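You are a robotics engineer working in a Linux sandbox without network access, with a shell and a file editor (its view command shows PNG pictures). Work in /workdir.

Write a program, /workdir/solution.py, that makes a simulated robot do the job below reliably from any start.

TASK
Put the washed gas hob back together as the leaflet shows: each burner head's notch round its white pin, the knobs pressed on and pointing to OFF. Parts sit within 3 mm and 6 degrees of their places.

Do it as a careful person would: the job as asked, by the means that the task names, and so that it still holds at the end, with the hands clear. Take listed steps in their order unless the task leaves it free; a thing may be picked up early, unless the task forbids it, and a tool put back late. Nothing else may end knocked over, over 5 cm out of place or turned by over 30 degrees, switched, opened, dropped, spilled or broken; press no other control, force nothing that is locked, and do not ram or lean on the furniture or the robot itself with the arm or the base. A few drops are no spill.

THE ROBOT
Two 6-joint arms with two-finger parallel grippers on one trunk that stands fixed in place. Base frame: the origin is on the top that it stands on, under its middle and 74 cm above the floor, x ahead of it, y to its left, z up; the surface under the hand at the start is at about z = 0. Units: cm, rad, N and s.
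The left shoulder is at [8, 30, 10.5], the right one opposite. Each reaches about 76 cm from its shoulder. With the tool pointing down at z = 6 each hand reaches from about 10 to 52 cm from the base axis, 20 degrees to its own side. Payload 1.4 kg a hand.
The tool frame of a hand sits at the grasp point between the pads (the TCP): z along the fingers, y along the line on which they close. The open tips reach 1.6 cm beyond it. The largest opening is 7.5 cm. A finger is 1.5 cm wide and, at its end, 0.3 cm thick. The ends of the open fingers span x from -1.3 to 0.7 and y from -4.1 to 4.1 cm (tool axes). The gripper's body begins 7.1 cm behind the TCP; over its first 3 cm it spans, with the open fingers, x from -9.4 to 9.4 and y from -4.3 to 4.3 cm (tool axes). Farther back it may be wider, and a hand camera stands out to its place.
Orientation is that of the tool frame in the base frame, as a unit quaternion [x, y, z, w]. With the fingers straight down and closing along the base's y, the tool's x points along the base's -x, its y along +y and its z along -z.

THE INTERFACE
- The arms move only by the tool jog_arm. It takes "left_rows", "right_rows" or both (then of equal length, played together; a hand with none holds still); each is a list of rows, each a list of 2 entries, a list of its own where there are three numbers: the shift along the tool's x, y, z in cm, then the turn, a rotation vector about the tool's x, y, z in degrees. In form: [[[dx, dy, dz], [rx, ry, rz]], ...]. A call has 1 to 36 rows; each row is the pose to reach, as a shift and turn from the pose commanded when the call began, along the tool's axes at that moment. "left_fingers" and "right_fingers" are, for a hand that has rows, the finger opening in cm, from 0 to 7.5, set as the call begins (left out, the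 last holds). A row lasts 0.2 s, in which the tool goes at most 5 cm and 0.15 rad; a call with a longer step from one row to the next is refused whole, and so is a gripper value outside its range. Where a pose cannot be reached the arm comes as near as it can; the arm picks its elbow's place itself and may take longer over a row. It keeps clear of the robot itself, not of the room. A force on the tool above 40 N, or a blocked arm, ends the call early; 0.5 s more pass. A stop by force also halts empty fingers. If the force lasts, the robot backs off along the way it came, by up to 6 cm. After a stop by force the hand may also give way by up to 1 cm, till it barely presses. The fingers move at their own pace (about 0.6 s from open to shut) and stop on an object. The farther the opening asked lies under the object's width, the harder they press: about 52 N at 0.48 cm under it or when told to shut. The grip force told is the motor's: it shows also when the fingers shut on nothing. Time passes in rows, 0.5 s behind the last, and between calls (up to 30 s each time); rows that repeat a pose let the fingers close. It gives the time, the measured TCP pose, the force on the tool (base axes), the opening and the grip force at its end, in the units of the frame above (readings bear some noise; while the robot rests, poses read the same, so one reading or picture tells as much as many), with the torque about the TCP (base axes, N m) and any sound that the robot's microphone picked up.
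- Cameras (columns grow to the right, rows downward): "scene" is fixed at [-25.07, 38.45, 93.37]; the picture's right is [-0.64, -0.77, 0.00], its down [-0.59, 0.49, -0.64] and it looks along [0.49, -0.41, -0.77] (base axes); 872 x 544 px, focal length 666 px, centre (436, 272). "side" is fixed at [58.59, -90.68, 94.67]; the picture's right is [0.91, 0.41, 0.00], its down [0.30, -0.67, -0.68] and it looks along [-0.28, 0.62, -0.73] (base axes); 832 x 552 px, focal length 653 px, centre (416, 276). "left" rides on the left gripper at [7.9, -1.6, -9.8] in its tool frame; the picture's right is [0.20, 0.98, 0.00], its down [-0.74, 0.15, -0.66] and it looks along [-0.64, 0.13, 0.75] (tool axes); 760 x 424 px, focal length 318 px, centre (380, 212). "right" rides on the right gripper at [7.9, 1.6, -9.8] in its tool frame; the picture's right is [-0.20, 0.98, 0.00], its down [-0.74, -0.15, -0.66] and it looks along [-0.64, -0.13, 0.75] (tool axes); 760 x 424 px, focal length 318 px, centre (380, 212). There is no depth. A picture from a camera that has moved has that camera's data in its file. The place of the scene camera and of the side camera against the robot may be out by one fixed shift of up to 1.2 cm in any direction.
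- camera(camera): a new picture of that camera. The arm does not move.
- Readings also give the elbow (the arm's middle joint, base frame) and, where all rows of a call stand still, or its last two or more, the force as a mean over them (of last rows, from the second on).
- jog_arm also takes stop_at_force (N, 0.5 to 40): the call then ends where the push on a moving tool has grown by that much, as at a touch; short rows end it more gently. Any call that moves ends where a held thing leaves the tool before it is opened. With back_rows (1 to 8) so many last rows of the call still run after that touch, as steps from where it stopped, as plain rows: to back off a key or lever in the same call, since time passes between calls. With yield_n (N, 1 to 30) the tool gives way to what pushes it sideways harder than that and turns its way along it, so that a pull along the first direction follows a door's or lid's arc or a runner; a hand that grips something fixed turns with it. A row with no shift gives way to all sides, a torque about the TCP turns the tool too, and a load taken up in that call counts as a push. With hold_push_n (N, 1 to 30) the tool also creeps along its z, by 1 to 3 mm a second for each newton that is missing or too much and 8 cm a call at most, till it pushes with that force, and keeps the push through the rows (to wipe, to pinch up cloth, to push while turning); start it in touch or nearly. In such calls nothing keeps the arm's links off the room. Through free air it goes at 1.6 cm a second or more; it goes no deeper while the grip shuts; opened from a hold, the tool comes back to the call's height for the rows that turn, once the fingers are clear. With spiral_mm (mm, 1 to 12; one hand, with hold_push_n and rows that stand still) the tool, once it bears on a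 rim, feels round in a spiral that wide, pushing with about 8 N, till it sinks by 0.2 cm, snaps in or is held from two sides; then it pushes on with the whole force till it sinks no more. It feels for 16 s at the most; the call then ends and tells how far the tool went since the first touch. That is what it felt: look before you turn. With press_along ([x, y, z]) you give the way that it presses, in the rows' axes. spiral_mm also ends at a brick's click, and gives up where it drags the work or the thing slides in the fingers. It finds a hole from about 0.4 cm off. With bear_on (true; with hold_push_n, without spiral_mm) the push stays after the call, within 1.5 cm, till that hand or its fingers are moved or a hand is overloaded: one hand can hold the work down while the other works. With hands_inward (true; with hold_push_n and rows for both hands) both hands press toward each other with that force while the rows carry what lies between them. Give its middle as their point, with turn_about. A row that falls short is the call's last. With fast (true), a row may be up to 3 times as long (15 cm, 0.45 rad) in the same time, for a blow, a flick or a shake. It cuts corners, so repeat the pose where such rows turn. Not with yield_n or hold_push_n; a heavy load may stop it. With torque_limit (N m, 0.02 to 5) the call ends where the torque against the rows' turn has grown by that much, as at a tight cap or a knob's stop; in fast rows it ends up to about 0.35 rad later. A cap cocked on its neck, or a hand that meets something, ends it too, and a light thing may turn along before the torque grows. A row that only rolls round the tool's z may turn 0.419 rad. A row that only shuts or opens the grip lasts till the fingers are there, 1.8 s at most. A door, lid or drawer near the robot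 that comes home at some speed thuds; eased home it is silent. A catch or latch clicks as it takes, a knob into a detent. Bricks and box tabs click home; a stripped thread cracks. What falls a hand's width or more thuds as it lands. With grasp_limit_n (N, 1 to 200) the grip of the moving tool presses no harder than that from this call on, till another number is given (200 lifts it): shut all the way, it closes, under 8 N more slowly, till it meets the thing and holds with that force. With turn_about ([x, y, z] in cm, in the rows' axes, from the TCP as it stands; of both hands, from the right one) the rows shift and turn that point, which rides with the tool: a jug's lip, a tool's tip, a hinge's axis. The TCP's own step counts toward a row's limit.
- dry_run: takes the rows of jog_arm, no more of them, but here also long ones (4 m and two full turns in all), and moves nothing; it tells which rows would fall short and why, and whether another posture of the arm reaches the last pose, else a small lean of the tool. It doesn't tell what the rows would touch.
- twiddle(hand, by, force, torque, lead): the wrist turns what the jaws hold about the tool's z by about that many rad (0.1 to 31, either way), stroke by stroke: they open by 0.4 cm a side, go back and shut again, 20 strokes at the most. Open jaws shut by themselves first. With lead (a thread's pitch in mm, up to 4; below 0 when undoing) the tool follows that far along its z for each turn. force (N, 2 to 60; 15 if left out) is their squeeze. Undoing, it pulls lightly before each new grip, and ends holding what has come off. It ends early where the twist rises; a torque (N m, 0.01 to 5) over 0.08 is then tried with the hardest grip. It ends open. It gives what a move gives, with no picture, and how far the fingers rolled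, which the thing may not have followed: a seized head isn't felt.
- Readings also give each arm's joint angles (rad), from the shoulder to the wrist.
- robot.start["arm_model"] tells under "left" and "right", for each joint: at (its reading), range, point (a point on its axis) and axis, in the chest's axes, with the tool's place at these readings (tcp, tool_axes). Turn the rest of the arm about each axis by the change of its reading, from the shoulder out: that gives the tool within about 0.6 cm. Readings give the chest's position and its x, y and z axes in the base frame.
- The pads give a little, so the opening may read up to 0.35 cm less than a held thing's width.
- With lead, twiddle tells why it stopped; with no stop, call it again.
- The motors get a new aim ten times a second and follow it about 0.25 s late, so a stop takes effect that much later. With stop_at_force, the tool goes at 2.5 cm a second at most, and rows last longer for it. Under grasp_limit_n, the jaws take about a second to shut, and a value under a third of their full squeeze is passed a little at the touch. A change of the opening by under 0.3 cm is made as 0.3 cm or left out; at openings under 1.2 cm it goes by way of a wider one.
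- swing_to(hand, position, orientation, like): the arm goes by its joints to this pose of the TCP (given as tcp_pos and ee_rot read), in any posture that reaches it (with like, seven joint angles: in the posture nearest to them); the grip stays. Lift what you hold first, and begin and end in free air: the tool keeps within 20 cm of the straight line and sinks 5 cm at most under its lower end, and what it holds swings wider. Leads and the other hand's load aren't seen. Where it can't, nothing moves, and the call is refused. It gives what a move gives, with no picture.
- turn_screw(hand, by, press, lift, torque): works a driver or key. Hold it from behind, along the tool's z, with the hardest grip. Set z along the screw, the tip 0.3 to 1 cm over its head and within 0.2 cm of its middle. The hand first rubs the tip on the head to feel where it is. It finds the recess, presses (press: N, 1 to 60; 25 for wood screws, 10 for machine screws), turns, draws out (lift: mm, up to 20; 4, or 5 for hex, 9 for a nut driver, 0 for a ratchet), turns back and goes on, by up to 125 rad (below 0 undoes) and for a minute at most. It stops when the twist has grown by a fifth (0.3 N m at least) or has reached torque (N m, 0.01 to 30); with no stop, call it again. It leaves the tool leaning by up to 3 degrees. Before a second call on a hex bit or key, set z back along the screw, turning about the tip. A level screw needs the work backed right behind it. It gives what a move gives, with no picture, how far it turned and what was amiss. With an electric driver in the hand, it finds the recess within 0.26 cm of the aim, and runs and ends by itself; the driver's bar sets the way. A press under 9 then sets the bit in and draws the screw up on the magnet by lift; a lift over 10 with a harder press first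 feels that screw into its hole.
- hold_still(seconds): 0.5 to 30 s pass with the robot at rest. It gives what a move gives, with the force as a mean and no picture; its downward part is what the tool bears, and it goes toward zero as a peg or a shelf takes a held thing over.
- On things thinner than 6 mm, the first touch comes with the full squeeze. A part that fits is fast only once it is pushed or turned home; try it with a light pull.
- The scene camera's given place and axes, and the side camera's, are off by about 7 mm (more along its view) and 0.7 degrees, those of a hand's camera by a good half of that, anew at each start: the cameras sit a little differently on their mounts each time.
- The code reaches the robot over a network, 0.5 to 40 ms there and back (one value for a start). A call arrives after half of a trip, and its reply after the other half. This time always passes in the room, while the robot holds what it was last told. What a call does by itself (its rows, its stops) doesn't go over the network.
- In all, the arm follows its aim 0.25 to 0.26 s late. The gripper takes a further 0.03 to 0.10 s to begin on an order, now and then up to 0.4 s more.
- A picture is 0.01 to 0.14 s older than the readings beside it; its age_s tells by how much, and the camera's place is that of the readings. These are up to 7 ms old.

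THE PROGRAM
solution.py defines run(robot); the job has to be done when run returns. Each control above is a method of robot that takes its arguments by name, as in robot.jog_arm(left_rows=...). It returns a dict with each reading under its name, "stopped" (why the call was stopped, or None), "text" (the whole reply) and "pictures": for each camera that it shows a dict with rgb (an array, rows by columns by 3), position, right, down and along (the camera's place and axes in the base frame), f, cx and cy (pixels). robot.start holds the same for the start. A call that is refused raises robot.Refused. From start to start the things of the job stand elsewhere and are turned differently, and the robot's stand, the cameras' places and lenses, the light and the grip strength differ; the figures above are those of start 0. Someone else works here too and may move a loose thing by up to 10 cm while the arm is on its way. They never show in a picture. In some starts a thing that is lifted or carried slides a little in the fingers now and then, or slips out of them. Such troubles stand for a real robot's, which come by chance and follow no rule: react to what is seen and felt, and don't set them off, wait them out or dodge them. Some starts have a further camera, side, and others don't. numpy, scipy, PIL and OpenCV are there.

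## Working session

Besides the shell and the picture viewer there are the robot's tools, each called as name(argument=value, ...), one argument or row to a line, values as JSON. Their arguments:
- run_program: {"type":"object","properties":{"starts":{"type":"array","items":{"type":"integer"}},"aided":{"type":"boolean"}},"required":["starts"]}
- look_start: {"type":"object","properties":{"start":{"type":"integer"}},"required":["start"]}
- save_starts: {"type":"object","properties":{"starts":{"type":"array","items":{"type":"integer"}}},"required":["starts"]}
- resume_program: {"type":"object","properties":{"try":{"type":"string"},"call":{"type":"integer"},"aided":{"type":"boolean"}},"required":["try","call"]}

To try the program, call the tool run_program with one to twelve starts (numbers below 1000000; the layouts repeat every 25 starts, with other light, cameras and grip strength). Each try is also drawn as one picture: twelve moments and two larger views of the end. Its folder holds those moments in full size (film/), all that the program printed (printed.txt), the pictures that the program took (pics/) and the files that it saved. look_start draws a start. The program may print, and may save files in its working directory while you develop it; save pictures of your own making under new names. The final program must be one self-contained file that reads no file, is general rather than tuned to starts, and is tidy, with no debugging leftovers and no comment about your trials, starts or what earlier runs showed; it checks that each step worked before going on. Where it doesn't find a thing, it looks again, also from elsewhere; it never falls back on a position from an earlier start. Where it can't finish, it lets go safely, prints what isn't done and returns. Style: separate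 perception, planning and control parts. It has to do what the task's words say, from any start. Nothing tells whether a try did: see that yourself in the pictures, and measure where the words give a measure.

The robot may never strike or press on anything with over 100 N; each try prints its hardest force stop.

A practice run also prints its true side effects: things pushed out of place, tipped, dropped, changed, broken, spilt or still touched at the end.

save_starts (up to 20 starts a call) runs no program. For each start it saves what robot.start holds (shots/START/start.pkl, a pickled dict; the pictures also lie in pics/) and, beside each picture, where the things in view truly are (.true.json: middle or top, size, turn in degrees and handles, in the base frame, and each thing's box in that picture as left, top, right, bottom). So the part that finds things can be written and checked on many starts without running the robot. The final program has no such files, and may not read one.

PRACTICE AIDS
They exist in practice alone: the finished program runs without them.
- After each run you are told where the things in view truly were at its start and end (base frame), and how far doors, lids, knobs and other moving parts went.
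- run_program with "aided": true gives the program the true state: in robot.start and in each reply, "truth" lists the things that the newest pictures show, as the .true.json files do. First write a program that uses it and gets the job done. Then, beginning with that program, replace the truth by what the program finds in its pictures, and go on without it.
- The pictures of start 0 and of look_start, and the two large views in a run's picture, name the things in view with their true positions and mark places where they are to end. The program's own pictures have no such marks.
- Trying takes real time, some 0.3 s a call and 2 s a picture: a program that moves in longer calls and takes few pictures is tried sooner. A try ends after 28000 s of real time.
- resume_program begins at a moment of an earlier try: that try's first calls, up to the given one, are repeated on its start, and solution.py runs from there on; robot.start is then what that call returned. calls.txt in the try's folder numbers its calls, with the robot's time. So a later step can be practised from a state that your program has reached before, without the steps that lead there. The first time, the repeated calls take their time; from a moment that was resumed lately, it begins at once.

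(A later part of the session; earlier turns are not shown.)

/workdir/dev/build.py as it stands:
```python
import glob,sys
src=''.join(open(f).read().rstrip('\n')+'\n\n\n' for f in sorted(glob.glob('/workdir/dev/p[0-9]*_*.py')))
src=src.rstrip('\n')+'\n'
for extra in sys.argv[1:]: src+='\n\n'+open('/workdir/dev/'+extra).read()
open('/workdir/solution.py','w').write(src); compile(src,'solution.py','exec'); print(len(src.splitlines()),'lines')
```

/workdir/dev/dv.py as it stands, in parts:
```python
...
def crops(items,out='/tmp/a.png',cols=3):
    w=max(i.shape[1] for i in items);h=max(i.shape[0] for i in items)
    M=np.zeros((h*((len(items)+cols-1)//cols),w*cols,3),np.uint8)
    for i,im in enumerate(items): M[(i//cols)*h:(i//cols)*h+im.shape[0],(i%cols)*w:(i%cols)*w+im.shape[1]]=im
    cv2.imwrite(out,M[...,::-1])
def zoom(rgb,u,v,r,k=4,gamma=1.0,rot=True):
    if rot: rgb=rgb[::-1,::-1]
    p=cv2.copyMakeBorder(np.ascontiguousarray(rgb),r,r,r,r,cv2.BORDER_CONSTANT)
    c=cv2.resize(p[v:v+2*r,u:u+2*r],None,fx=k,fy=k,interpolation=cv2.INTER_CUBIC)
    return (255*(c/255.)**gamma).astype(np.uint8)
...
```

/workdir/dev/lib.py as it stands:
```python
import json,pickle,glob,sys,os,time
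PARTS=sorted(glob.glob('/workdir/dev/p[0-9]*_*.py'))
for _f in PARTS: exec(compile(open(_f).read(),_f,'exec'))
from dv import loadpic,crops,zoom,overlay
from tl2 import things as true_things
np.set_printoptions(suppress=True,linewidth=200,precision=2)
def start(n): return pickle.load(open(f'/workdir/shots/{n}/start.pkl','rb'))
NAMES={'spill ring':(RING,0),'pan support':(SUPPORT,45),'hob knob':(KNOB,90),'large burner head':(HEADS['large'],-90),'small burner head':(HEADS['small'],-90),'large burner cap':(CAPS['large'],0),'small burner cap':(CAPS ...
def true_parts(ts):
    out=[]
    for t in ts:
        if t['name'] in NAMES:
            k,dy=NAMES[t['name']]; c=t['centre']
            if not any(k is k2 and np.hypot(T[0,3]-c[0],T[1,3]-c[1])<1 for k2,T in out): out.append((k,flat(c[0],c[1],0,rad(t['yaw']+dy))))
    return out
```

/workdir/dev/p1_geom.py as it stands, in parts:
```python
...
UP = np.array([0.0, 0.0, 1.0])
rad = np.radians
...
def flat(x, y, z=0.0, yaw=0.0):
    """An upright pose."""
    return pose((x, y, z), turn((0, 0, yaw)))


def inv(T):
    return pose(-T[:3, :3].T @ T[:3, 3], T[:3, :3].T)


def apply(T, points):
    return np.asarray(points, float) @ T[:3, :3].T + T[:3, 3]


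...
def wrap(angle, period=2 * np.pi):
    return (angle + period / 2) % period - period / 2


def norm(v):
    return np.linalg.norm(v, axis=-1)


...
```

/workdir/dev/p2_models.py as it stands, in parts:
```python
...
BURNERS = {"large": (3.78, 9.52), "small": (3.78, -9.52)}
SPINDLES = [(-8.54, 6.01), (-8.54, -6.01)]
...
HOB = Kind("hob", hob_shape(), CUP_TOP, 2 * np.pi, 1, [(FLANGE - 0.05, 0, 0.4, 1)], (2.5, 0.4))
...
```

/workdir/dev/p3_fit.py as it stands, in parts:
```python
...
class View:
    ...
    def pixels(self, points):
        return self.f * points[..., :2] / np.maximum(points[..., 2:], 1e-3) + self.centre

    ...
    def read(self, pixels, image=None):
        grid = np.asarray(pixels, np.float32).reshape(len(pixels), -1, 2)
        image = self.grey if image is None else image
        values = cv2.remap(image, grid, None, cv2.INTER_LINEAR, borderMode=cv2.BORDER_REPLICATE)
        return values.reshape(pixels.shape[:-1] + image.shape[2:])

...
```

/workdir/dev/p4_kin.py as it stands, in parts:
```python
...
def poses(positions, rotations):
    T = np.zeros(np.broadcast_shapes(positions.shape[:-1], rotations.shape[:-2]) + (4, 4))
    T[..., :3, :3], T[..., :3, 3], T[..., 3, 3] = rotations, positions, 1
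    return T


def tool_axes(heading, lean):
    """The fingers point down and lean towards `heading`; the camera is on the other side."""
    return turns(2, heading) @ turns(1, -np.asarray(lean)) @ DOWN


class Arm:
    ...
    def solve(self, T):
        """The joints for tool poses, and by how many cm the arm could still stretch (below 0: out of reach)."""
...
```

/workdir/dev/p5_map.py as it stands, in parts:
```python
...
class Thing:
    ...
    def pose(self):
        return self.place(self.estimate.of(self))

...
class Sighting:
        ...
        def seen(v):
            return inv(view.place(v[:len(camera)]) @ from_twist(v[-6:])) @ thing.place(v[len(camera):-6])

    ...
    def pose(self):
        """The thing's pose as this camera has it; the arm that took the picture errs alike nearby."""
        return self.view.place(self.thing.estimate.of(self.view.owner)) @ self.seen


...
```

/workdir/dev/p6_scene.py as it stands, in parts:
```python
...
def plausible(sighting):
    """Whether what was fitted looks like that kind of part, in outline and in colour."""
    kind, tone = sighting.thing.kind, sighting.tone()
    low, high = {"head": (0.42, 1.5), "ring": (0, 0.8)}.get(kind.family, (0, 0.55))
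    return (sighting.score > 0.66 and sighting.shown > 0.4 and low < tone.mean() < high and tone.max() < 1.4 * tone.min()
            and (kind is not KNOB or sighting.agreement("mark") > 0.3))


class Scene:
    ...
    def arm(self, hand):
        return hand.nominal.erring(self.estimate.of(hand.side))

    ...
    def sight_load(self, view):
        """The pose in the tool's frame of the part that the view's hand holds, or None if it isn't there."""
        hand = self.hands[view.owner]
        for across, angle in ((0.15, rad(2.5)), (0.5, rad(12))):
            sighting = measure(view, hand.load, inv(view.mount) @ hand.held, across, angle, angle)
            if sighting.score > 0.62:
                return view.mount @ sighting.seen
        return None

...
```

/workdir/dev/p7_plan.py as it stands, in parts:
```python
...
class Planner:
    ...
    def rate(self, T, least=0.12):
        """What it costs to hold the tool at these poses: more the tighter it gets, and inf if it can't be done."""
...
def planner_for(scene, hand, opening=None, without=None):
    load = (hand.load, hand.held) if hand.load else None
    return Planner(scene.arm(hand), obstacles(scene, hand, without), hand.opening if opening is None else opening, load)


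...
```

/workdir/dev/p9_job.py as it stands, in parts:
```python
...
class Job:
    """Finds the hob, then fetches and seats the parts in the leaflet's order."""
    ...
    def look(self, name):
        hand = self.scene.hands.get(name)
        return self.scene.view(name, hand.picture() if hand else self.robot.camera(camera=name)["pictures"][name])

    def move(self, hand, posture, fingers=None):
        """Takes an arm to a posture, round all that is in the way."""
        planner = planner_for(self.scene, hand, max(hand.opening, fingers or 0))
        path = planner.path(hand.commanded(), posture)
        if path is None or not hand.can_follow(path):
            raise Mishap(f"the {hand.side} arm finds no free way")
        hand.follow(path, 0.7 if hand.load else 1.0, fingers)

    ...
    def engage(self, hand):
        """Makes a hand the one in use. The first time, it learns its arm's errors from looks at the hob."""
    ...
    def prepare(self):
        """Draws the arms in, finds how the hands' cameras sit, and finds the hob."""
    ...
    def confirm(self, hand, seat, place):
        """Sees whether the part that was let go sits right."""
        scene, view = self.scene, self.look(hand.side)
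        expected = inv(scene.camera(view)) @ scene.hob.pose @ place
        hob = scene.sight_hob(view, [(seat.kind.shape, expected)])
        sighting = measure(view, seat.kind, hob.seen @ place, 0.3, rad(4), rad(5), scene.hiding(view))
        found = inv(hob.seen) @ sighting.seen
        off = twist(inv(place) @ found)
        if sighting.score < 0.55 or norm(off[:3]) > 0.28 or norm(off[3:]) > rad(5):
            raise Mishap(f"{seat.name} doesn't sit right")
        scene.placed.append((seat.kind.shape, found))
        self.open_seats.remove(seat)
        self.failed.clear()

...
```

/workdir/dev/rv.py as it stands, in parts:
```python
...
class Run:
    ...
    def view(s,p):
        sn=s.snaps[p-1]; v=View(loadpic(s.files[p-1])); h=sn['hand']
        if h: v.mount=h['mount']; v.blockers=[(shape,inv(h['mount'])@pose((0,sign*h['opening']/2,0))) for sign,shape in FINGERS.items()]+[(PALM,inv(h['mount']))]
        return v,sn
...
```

View /tmp/a.png

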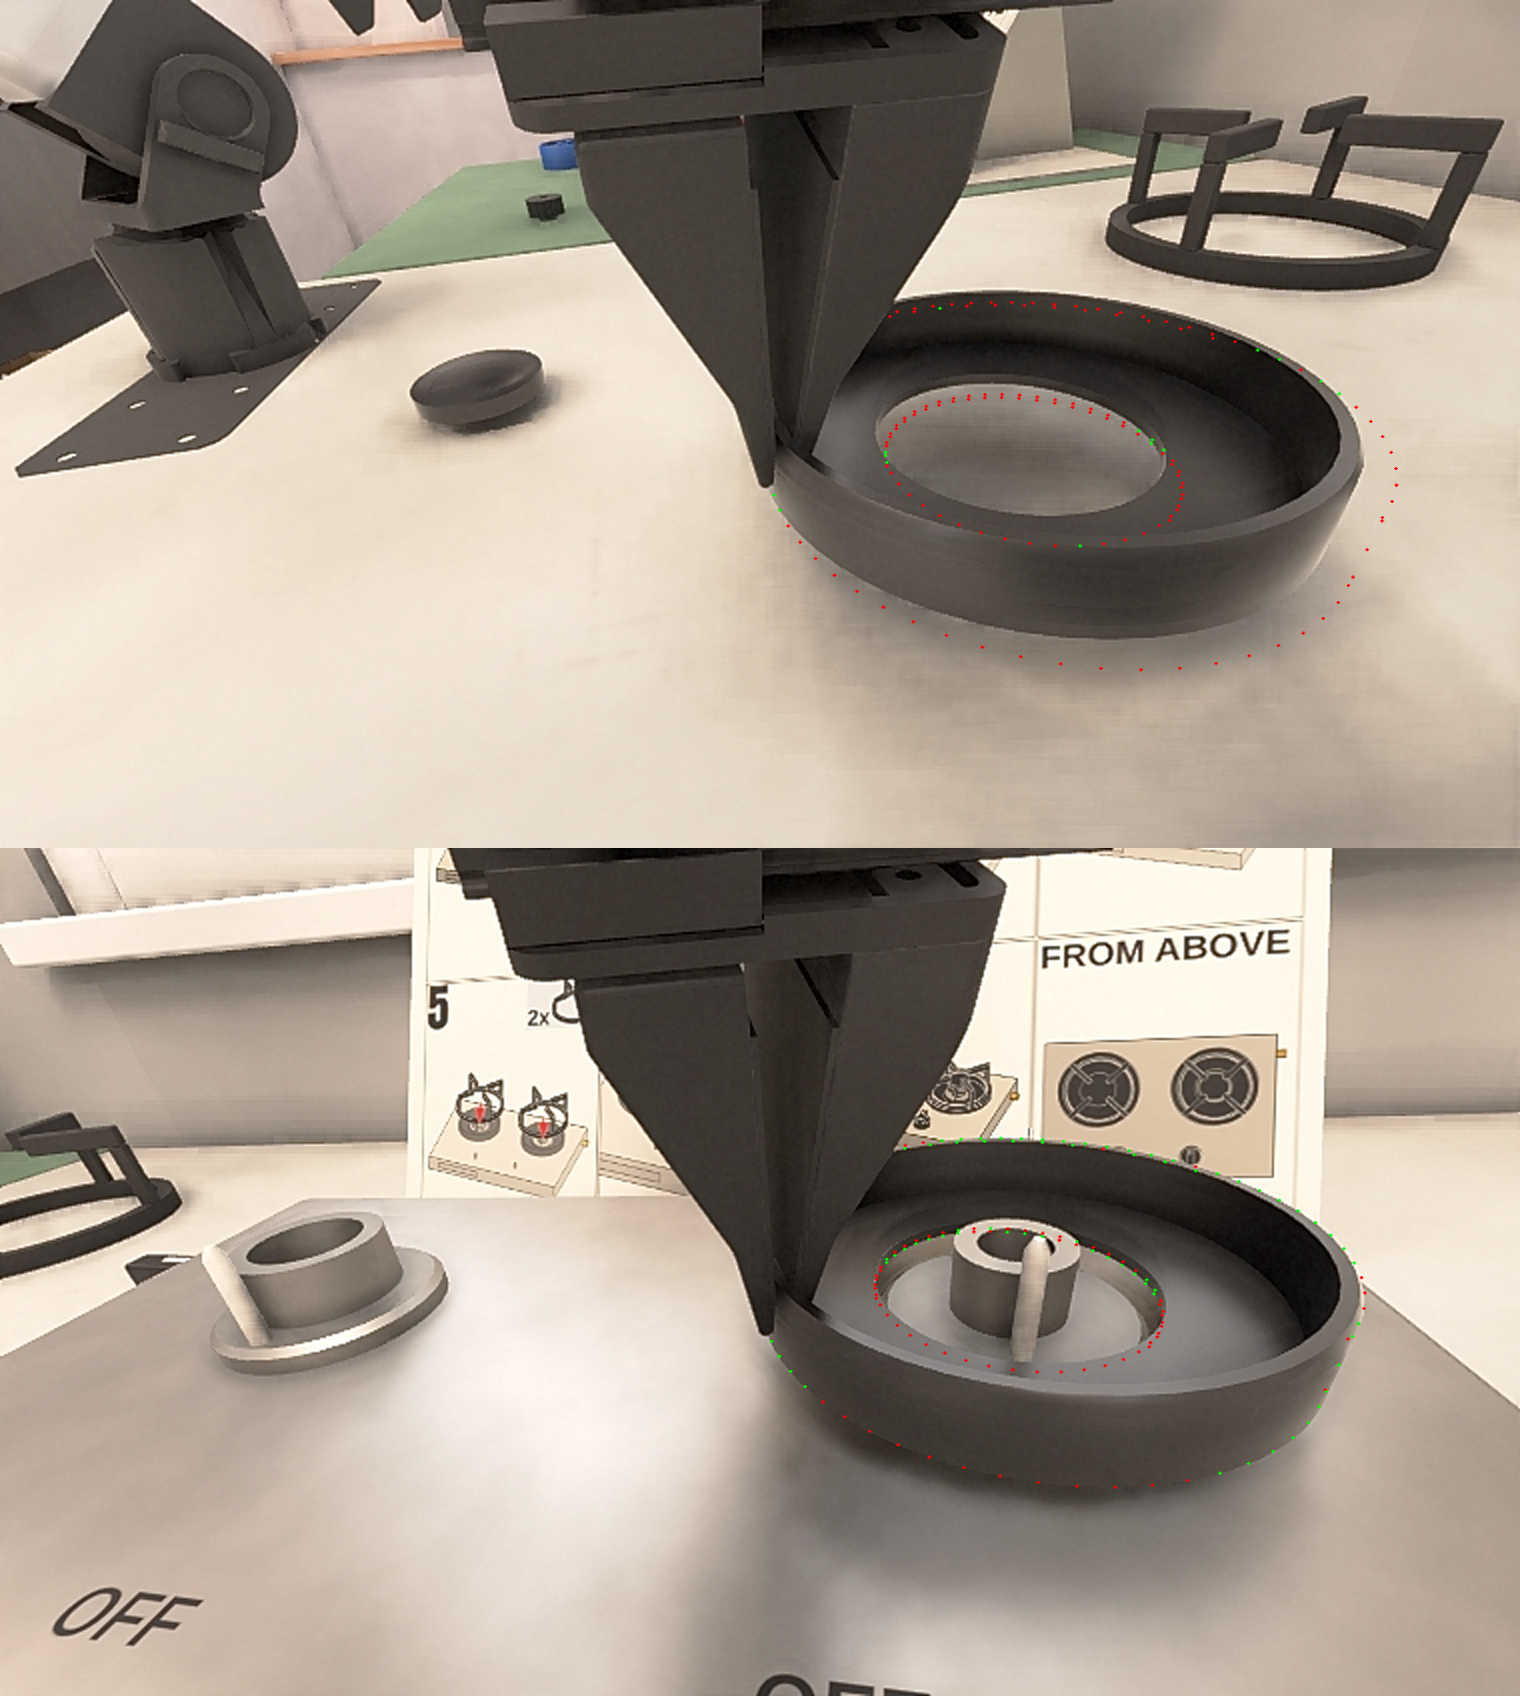

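```bash
cd /workdir/dev; python3 - <<'EOF'
s=open('p6_scene.py').read()
s=s.replace("sighting.score > 0.66 and sighting.shown","sighting.score > (0.66 if sighting.resolution < 15 else 0.5) and sighting.shown").replace("if sighting.score > 0.62:","if sighting.score > 0.35:")
open('p6_scene.py','w').write(s)
s=open('p9_job.py').read()
s=s.replace("sighting.score < 0.55 or","sighting.score < 0.35 or")
open('p9_job.py','w').write(s)
EOF
python3 build.py dbg.py
```

```text
1989 lines
```

run_program(
  starts=[0],
  aided=true,
)

```text
start 0: the program ran to its end; ended at 207 s after 115 calls; force stops 0; side effects: hob bowl0 is still touched; picture: runs/012_start0/film.png
truly, at the start (base frame, cm): spill ring middle [34.0, 8.6, 0.9], turned -135.0 degrees; large burner head middle [21.4, -14.4, 1.3], turned 97.0 degrees; large burner cap middle [20.4, -22.9, 0.8], turned 177.0 degrees; pan support middle [56.7, 24.8, 3.1], turned 157.0 degrees; spill ring middle [37.2, -48.7, 0.9], turned -81.0 degrees; small burner head middle [18.8, -31.1, 1.3], turned -55.0 degrees; small burner cap middle [19.1, 19.8, 0.8], turned -8.0 degrees; pan support middle [15.1, -63.2, 3.1], turned 94.0 degrees; hob knob middle [48.7, 4.4, 1.5], turned 179.0 degrees; hob knob middle [14.9, -38.9, 1.5], turned 134.0 degrees; new spray plate middle [39.5, 50.5, 0.8], turned -90.0 degrees; hob leaflet middle [63.8, -23.9, 13.3], turned -92.0 degrees; limescaled spray plate middle [28.5, 50.5, 0.8], turned -90.0 degrees; clamping knob middle [18.5, 51.5, 0.9], turned -90.0 degrees; spray head leaflet middle [56.4, 65.5, 13.3], turned -90.0 degrees
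truly, at the end (base frame, cm): spill ring middle [43.1, -30.3, 7.8], turned 158.0 degrees; large burner head middle [21.4, -14.4, 1.3], turned 97.0 degrees; large burner cap middle [20.4, -22.9, 0.8], turned 177.0 degrees; pan support middle [56.7, 24.8, 3.1], turned 157.0 degrees; spill ring middle [42.1, -30.5, 5.9], turned -66.0 degrees; small burner head middle [18.8, -31.1, 1.3], turned -55.0 degrees; small burner cap middle [19.1, 19.8, 0.8], turned -8.0 degrees; pan support middle [15.1, -63.2, 3.1], turned 94.0 degrees; hob knob middle [48.7, 4.4, 1.5], turned 179.0 degrees; hob knob middle [14.9, -38.9, 1.5], turned 134.0 degrees; clamping knob middle [18.5, 51.5, 0.9], turned -90.0 degrees; hob leaflet middle [63.8, -23.9, 13.3], turned -92.0 degrees; limescaled spray plate middle [28.5, 50.5, 0.8], turned -90.0 degrees; new spray plate middle [39.5, 50.5, 0.8], turned -90.0 degrees; spray guard middle [18.5, 79.0, 1.3], turned -90.0 degrees
Trying again: the small burner's spill ring doesn't sit right.
EXC 1854, in insert
    off = self.gauge(hand, place)[1]
          ~~~~~~~~~~^^^^^^^^^^^^^
  File "solution.py", line 1953, in g
    try: r=f(*a,**k)
           ~^^^^^^^^
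  File "solution.py", line 1822, in gauge
    raise Mishap("the hob doesn't show well")
<run_path>.Mishap: the hob doesn't show well
```

```bash
cd /workdir/runs/012_start0; grep -v "^\[[^]]*\]     " trace.txt | cut -c1-150 | tail -n +6
```

```text
[40 c31 p11 t38]   watch spill ring sc 0.73 n 151 sur 1.1 (37.55 -49.11 -0.07 | -0.0 0.3 0.0) in tool (1.70 1.31 10.14 | -
[40 c31 p11 t38] pick right cost 1.0 lean 15 at [-0.01 -5.78  1.95] open 2.2
[40 c31 p11 t38] engage right [ 0.07 -0.22 -0.05 -3.08 -1.37 -1.72] [-1.09  0.32 -0.13]
[43 c34 p12 t41]   watch spill ring sc 0.79 n 133 sur 1.0 (37.50 -49.12 -0.03 | -0.2 0.2 -0.0) in tool (1.42 5.42 6.03 | -6
[46 c36 p13 t46]   watch spill ring sc 0.74 n 135 sur 0.7 (37.53 -49.03 -0.01 | -0.2 0.2 0.0) in tool (1.05 5.93 3.63 | -7
[49 c38 p14 t51]   watch spill ring sc 0.66 n 143 sur 1.2 (37.57 -48.93 0.02 | -0.2 0.1 0.1) in tool (0.55 5.87 1.83 | -7
[54 c41 p15 t54]   held vs plan (0.15 -0.15 -0.07 | -1.3 -0.8 0.1) width 0.22
[54 c41 p15 t54] insert the small burner's spill ring
[59 c44 p16 t58]   gauge (0.13 -0.31 4.56 | -0.5 0.2 0.1) F [-2.3  0.2 -0.1] lag [-0.02 -0.22  0.35]
[62 c45 p17 t58]   gauge (0.09 -0.27 4.50 | -0.5 0.4 0.2) F [-2.3  0.2 -0.1] lag [-0.01 -0.18  0.32]
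[70 c47 p18 t65]   gauge (-0.09 -0.10 0.81 | -0.8 0.5 0.3) F [-0.2 -0.6 -1.3] lag [-0.01 -0.06 -0.03]
[76 c49 p19 t69]   gauge (-0.02 0.07 0.83 | -0.2 0.2 0.4) F [ 3.  -0.2 -0.2] lag [ 0.01 -0.01 -0.04]
[82 c51 p20 t74]   gauge (0.00 -0.03 -0.17 | -0.0 -0.1 0.1) F [ 1.1 -0.6 -0.9] lag [-0.02 -0.02  0.14]
[90 c55 p21 t81] MISHAP in confirm the small burner's spill ring doesn't sit right
[90 c55 p21 t81] === serve the large burner's spill ring
[90 c55 p21 t81] engage right [ 0.09  0.1  -0.43 -2.98 -1.39 -1.64] [-1.15  0.21 -0.18]
[94 c58 p22 t85]   watch spill ring sc 0.73 n 153 sur 0.8 (34.24 8.70 -0.01 | 0.1 0.2 0.0) in tool (1.59 0.61 10.55 | 7
[95 c58 p22 t85] pick right cost 1.4 lean 20 at [-0.04  5.78  1.97] open 2.2
[95 c58 p22 t85] engage right [ 0.07  0.09 -0.48 -2.94 -1.4  -1.69] [-1.14  0.21 -0.2 ]
[97 c61 p23 t88]   watch spill ring sc 0.66 n 158 sur 1.4 (34.20 8.63 0.02 | 0.2 0.4 -0.0) in tool (2.03 -5.32 6.30 | 1
[101 c63 p24 t93]   watch spill ring sc 0.59 n 153 sur 1.6 (34.37 8.56 0.06 | 0.2 0.2 -0.2) in tool (1.39 -6.05 3.70 | 1
[105 c65 p25 t98]   watch spill ring sc 0.55 n 148 sur 1.9 (34.37 8.48 0.09 | 0.3 0.2 -0.2) in tool (0.83 -5.73 1.95 | 1
[110 c67 p26 t102]   watch spill ring sc 0.55 n 148 sur 1.9 (34.34 8.47 0.07 | 0.5 0.2 -0.1) in tool (0.58 -5.81 1.84 | 1
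[114 c70 p27 t105]   held vs plan (0.46 0.07 0.18 | -0.7 -0.8 0.0) width 0.34
[114 c70 p27 t105] insert the small burner's spill ring
[120 c73 p28 t110]   gauge (-0.07 0.50 4.01 | 0.5 1.7 0.9) F [ 3.  -0.2  0.6] lag [-0.21  0.25 -0.26]
[126 c75 p29 t114]   gauge (-0.25 0.04 4.14 | 0.6 0.6 -0.2) F [ 0.6 -0.7 -1. ] lag [-0.12  0.02 -0.09]
[132 c77 p30 t118]   gauge (-0.24 0.07 4.17 | 0.2 0.5 -0.2) F [ 0.8 -1.  -1.5] lag [-0.11 -0.01 -0.04]
[135 c78 p31 t118]   gauge (-0.24 0.08 4.18 | 0.1 0.5 -0.2) F [ 0.8 -1.  -1.5] lag [-0.11 -0.01 -0.04]
[143 c80 p32 t125]   gauge (0.06 -0.02 1.78 | -0.1 -0.9 -0.0) F [-1.2 -0.1  2.1] lag [-0.01 -0.    0.29]
[149 c82 p33 t130]   gauge (0.09 -0.02 1.74 | -0.4 -0.9 0.1) F [-1.1 -0.2  4.4] lag [ 0.02 -0.02  0.33]
[156 c84 p34 t134]   gauge (0.13 -0.03 1.72 | -0.2 -0.8 0.1) F [-1.3 -0.2  5.5] lag [ 0.02 -0.01  0.29]
[163 c86 p35 t139]   gauge (0.03 -0.02 1.76 | 0.5 -0.5 0.1) F [-3.7 -0.7  7.1] lag [ 0.05 -0.03  0.26]
[178 c89 p36 t149]   gauge (0.04 -0.00 1.90 | 0.3 -1.4 0.0) F [-4.2 -0.4 18.1] lag [ 0.17 -0.03  2.01]
[182 c91 p37 t151]   gauge (0.02 0.04 1.98 | 0.6 -2.1 0.0) F [-3.1  0.5 13.4] lag [0.02 0.01 0.88]
[188 c93 p38 t155]   gauge (0.10 -0.12 1.91 | -0.8 -2.0 0.1) F [-3.   1.3 11.7] lag [0.08 0.02 0.59]
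[196 c95 p39 t159]   gauge (0.13 -0.12 1.91 | -0.6 -2.2 -0.1) F [-4.1  0.6 12. ] lag [0.11 0.01 0.52]
[203 c97 p40 t164]   gauge (0.17 -0.12 1.89 | -0.6 -1.9 0.0) F [-5.1 -1.8 12.7] lag [ 0.08 -0.02  0.44]
[209 c99 p41 t168]   gauge (0.19 -0.11 1.91 | -0.4 -2.2 -0.1) F [-4.4 -0.6 14.4] lag [ 0.12 -0.04  0.39]
[223 c102 p42 t178]   gauge (0.21 -0.08 1.92 | -0.2 -2.2 -0.7) F [-5.3  0.2 25.6] lag [0.22 0.05 1.7 ]
[227 c104 p43 t179]   gauge (0.18 -0.05 1.97 | -0.2 -2.3 -1.0) F [-3.   0.1 22.6] lag [0.04 0.   1.22]
[234 c106 p44 t184]   gauge (0.20 -0.07 1.91 | -0.0 -2.0 -0.9) F [-4.7 -0.5 21.7] lag [0.12 0.01 0.53]
[242 c108 p45 t188]   gauge (0.21 -0.06 1.89 | -0.1 -1.9 -0.9) F [-3.7 -0.3 22.6] lag [0.11 0.02 0.53]
[249 c110 p46 t193]   gauge (0.22 -0.07 1.89 | -0.1 -1.9 -0.6) F [-4.9  0.  21.9] lag [ 0.08 -0.01  0.32]
[257 c112 p47 t198]   gauge (0.23 -0.07 1.89 | -0.2 -1.8 -0.4) F [-3.6  0.1 25.1] lag [ 0.1  -0.02  0.46]
[274 c115 p48 t207] MISHAP in gauge the hob doesn't show well
[274 c115 p48 t207] Traceback (most recent call last):
  File "solution.py", line 1987, in run
    try: _run(_R)
         ~~~~^^^^
  File "solution.py", line 1926, in run
    job.work()
    ~~~~~~~~^^
  File "solution.py", line 1915, in work
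    self.serve(seats)
    ~~~~~~~~~~^^^^^^^
  File "solution.py", line 1953, in g
    try: r=f(*a,**k)
           ~^^^^^^^^
  File "solution.py", line 1904, in serve
    place = self.insert(grasp.hand, seat)
  File "solution.py", line 1953, in g
    try: r=f(*a,**k)
           ~^^^^^^^^
  File "solution.py", line 1854, in insert
    off = self.gauge(hand, place)[1]
          ~~~~~~~~~~^^^^^^^^^^^^^
  File "solution.py", line 1953, in g
    try: r=f(*a,**k)
           ~^^^^^^^^
  File "solution.py", line 1822, in gauge
    raise Mishap("the hob doesn't show well")
<run_path>.Mishap: the hob doesn't show well

[274 c115 p48 t207] end
```

```bash
cd /workdir/dev; cat bundle.py | head -70; cat > x3.py <<'EOF'
def work(self):
    self.prepare(); sc=self.scene
    def tour(at,radius,hands,n=4,z=(6.5,)):
        for hand in hands:
            heading,lean,zz=np.array(list(itertools.product(rad(range(0,360,15)),rad([0,10,20,30]),z))).T
            tools=poses(at+np.c_[-0*np.cos(heading),-0*np.sin(heading),zz],tool_axes(heading,lean))
            pl=planner_for(sc,hand,7.5); c=pl.rate(tools,1.0)+np.abs(lean-.15)
            if np.isinf(c.min()): continue
            self.engage(hand)
            for k in range(n):
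                i=c.argmin()
                if np.isinf(c[i]): break
                c+=3*np.exp(-(wrap(heading-heading[i])/0.9)**2); c[i]=np.inf
                try: self.move(hand,sc.arm(hand).solve(tools[i])[0],7.5)
                except Mishap: continue
                v=self.look(hand.side); _SNAP[-1]['target']=at
            return
    for part in list(sc.loose):
        if part.merit>.7:
            at=part.pose[:3,3]; tour(at+(part.kind.height-1.5)*UP,0,self.hands[::-1] if at[1]<5 else self.hands,z=(5.5,))
    for at in list(BURNERS.values())+SPINDLES:
        tour(apply(sc.hob.pose,(*at,0)),0,self.hands[::-1],z=(6,))
Job.work=work
EOF
python3 build.py dbg.py x3.py
```

```text
from dv import *
exec(open('p3_fit.py').read())
def bundle(build,dims,free,obs,nx,spread,x=None,reaches=(5,3,2,2),dsig=0.5,verbose=True):
    """build(dims)->dict of shapes. obs: list of (view,shapename,seen(x),idx(list of x indices used),others(x,shapes),tags)"""
    x=np.zeros(nx) if x is None else x.copy(); d0=dict(dims); dims=dict(dims); nf=len(free)
    for reach in reaches:
        S=build(dims)
        E=[Edges(o[0],S[o[1]],o[2](x),o[4](x,S),o[5]).measure(reach) for o in obs]
        for scale in (reach/2,reach/4):
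            S=build(dims); Sd=[build({**dims,k:dims[k]+1e-3}) for k in free]
            H=np.diag(np.r_[1/np.asarray(spread)**2,np.ones(nf)/dsig**2]); g=H@np.r_[x,[dims[k]-d0[k] for k in free]]
            tot=[]
            for o,e in zip(obs,E):
                if not len(e.at): continue
                def res(sh,xx):
                    T=o[2](xx); P=sh[o[1]].edges(inv(T)[:3,3])[e.index,:3]
                    return ((o[0].pixels(apply(T,P))-e.found)*e.normal).sum(1)
                r=res(S,x); J=[]
                for i in o[3]:
                    xx=x.copy(); xx[i]+=1e-4; J.append((res(S,xx)-r)/1e-4)
                for s in Sd: J.append((res(s,x)-r)/1e-3)
                J=np.array(J); ii=np.r_[o[3],nx+np.arange(nf)].astype(int)
                w=e.strength/(1+(r/scale)**2)**2/0.49
                H[np.ix_(ii,ii)]+=(J*w)@J.T; g[ii]+=(J*w)@r; tot.append(r[e.strength>0.3])
            st=np.linalg.solve(H,g); x-=st[:nx]
            for i,k in enumerate(free): dims[k]-=st[nx+i]
        if verbose: print('reach',reach,'median |r|',np.median(np.abs(np.concatenate(tot))).round(3))
    sd=np.sqrt(np.diag(np.linalg.inv(H)))[nx:]
    if verbose: print(', '.join(f'{k}={dims[k]:.3f}'+(f'(±{s:.2f})' if s>0.02 else '') for k,s in zip(free,sd)))
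    S=build(dims)
    E=[Edges(o[0],S[o[1]],o[2](x),o[4](x,S),o[5]).measure(2) for o in obs]
    return dims,x,E
2014 lines
```

run_program(
  starts=[0,2],
  aided=true,
)

```text
start 0: the program ran to its end; ended at 240 s after 201 calls; force stops 0; side effects: none; picture: runs/013_start0/film.png
truly, at the start (base frame, cm): spill ring middle [34.0, 8.6, 0.9], turned -135.0 degrees; large burner head middle [21.4, -14.4, 1.3], turned 97.0 degrees; large burner cap middle [20.4, -22.9, 0.8], turned 177.0 degrees; pan support middle [56.7, 24.8, 3.1], turned 157.0 degrees; spill ring middle [37.2, -48.7, 0.9], turned -81.0 degrees; small burner head middle [18.8, -31.1, 1.3], turned -55.0 degrees; small burner cap middle [19.1, 19.8, 0.8], turned -8.0 degrees; pan support middle [15.1, -63.2, 3.1], turned 94.0 degrees; hob knob middle [48.7, 4.4, 1.5], turned 179.0 degrees; hob knob middle [14.9, -38.9, 1.5], turned 134.0 degrees; new spray plate middle [39.5, 50.5, 0.8], turned -90.0 degrees; hob leaflet middle [63.8, -23.9, 13.3], turned -92.0 degrees; limescaled spray plate middle [28.5, 50.5, 0.8], turned -90.0 degrees; clamping knob middle [18.5, 51.5, 0.9], turned -90.0 degrees; spray head leaflet middle [56.4, 65.5, 13.3], turned -90.0 degrees
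truly, at the end (base frame, cm): spill ring middle [34.0, 8.6, 0.9], turned -135.0 degrees; large burner head middle [21.4, -14.4, 1.3], turned 97.0 degrees; large burner cap middle [20.4, -22.9, 0.8], turned 177.0 degrees; pan support middle [56.7, 24.8, 3.1], turned 157.0 degrees; spill ring middle [37.2, -48.7, 0.9], turned -81.0 degrees; small burner head middle [18.8, -31.1, 1.3], turned -55.0 degrees; small burner cap middle [19.1, 19.8, 0.8], turned -8.0 degrees; pan support middle [15.1, -63.2, 3.1], turned 94.0 degrees; hob knob middle [48.7, 4.4, 1.5], turned 179.0 degrees; hob knob middle [14.9, -38.9, 1.5], turned 134.0 degrees; clamping knob middle [18.5, 51.5, 0.9], turned -90.0 degrees; limescaled spray plate middle [28.5, 50.5, 0.8], turned -90.0 degrees; new spray plate middle [39.5, 50.5, 0.8], turned -90.0 degrees; hob leaflet middle [63.8, -23.9, 13.3], turned -92.0 degrees; spray guard middle [18.5, 79.0, 1.3], turned -90.0 degrees

start 2: the program ran to its end; ended at 173 s after 132 calls; force stops 0; side effects: none; picture: runs/013_start2/film.png
truly, at the start (base frame, cm): spill ring middle [35.1, 7.8, 0.9], turned -64.0 degrees; large burner head middle [15.9, 1.7, 1.3], turned 170.0 degrees; large burner cap middle [6.8, -48.1, 0.8], turned 83.0 degrees; pan support middle [56.1, 25.0, 3.1], turned -157.0 degrees; spill ring middle [26.8, -47.5, 0.9], turned -31.0 degrees; small burner head middle [36.1, -64.6, 1.3], turned -4.0 degrees; small burner cap middle [20.2, 19.2, 0.8], turned 76.0 degrees; pan support middle [50.7, -64.6, 3.1], turned -101.0 degrees; hob knob middle [23.7, -16.3, 1.5], turned 72.0 degrees; hob knob middle [17.3, -31.0, 1.5], turned -12.0 degrees; new spray plate middle [39.5, 50.5, 0.8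], turned -90.0 degrees; limescaled spray plate middle [28.5, 50.5, 0.8], turned -90.0 degrees; bearing ring middle [28.5, -81.0, 0.5], turned -90.0 degrees; clamping knob middle [18.5, 51.5, 0.9], turned -90.0 degrees; bearing ring middle [28.5, -88.5, 0.5], turned -90.0 degrees; thumb nut middle [36.5, -85.0, 0.9], turned -90.0 degrees
truly, at the end (base frame, cm): spill ring middle [35.1, 7.8, 0.9], turned -64.0 degrees; large burner head middle [15.9, 1.7, 1.3], turned 170.0 degrees; large burner cap middle [6.8, -48.1, 0.8], turned 83.0 degrees; pan support middle [56.1, 25.0, 3.1], turned -157.0 degrees; spill ring middle [26.8, -47.5, 0.9], turned -31.0 degrees; small burner head middle [36.1, -64.6, 1.3], turned -4.0 degrees; small burner cap middle [20.2, 19.2, 0.8], turned 76.0 degrees; pan support middle [50.7, -64.6, 3.1], turned -101.0 degrees; hob knob middle [23.7, -16.3, 1.5], turned 72.0 degrees; hob knob middle [17.3, -31.0, 1.5], turned -12.0 degrees; clamping knob middle [18.5, 51.5, 0.9], turned -90.0 degrees; limescaled spray plate middle [28.5, 50.5, 0.8], turned -90.0 degrees; new spray plate middle [39.5, 50.5, 0.8], turned -90.0 degrees
EXC k
    self.move(hand, parked(hand))
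    ~~~~~~~~~^^^^^^^^^^^^^^^^^^^^
  File "solution.py", line 1953, in g
    try: r=f(*a,**k)
           ~^^^^^^^^
  File "solution.py", line 1655, in move
    raise Mishap(f"the {hand.side} arm finds no free way")
<run_path>.Mishap: the left arm finds no free way
```

```bash
cd /workdir/dev; cut -c1-260 ../runs/013_start2/trace.txt | head -22; cat > c1.py <<'EOF'
from rv import *
r=Run('013_start0'); ims=[]; tp=true_parts(true_things(0)); seen={}
for p,sn in enumerate(r.snaps,1):
    if 'target' not in sn: continue
    k,T=min(tp,key=lambda t:norm(t[1][:2,3]-sn['target'][:2]))
    if norm(T[:2,3]-sn['target'][:2])>2: k=HOB; T=flat(*sn['target'])
    seen[k]=seen.get(k,0)+1
    if k.name in sys.argv[1].split(',') and seen[k]<=int(sys.argv[2]):
        v,_=r.view(p); c=apply(inv(sn['camera']),T[:3,3]+UP); u=v.pixels(c).astype(int); R=int((min(k.radius,7)+.9)*v.f/c[2])
        ims.append(cv2.resize(zoom(v.rgb.astype(np.uint8),759-u[0],423-u[1],R,4,.7),(500,500),interpolation=cv2.INTER_AREA))
crops(ims,cols=3)
EOF
python3 c1.py "large burner head,small burner head,large burner cap,knob" 3
```

```text
[17 c19 p7 t17]     hob sc 0.89 n 473 sur 0.2
[22 c19 p7 t17] comb scene sri(34,9)0.79 lhe(14,3)0.76 she(34,-63)0.61 she(38,52)0.58 psu(55,26)0.81 psu(49,-63)0.78 kkn(22,-15)0.75
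[23 c19 p7 t17]     hob sc 0.80 n 477 sur 2.1
[28 c19 p7 t17] comb side sri(34,9)0.79 lhe(14,3)0.76 she(38,52)0.58 psu(55,26)0.81 kkn(22,-15)0.75 sri(26,-46)0.76 she(35,-64)0.77 lca(6,-47)0.79 sca(19,20)0.71 psu(49,-63)0.79
[28 c19 p7 t17] hob (37.03 -20.08 5.00 | -0.0 -0.1 -0.1)
[37 c22 p8 t32]     hob sc 0.83 n 422 sur 2.6
[42 c25 p9 t36]     hob sc 0.81 n 377 sur 2.1
[44 c28 p10 t39]     hob sc 0.79 n 445 sur 1.3
[44 c28 p10 t39] engage left [-0.6   0.09  0.18  0.16  3.89  3.66] [-1.24  0.03 -0.27]
[49 c35 p12 t45] MISHAP in move the left arm finds no free way
[59 c43 p14 t55]     hob sc 0.81 n 423 sur 2.2
[62 c46 p15 t59]     hob sc 0.81 n 390 sur 1.9
[64 c49 p16 t62]     hob sc 0.83 n 347 sur 1.7
[64 c49 p16 t62] engage right [ 0.23 -0.57 -0.06 -1.88 -0.11 -3.31] [-1.18  0.93 -0.12]
[81 c63 p20 t84] engage left [-0.6   0.13  0.16  0.14  3.94  3.69] [-0.9  -0.23 -0.25]
[93 c77 p24 t100] engage right [ 0.23 -0.57 -0.06 -1.88 -0.11 -3.31] [-1.18  0.93 -0.12]
[105 c89 p28 t118] engage right [ 0.23 -0.57 -0.06 -1.88 -0.11 -3.31] [-1.18  0.93 -0.12]
[106 c90 p28 t118] MISHAP in move the right arm finds no free way
[106 c91 p28 t118] MISHAP in move the right arm finds no free way
[113 c97 p30 t128] engage right [ 0.23 -0.57 -0.06 -1.88 -0.11 -3.31] [-1.18  0.93 -0.12]
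[126 c109 p34 t144] engage right [ 0.23 -0.57 -0.06 -1.88 -0.11 -3.31] [-1.18  0.93 -0.12]
[131 c116 p36 t151] MISHAP in move the right arm finds no free way
```

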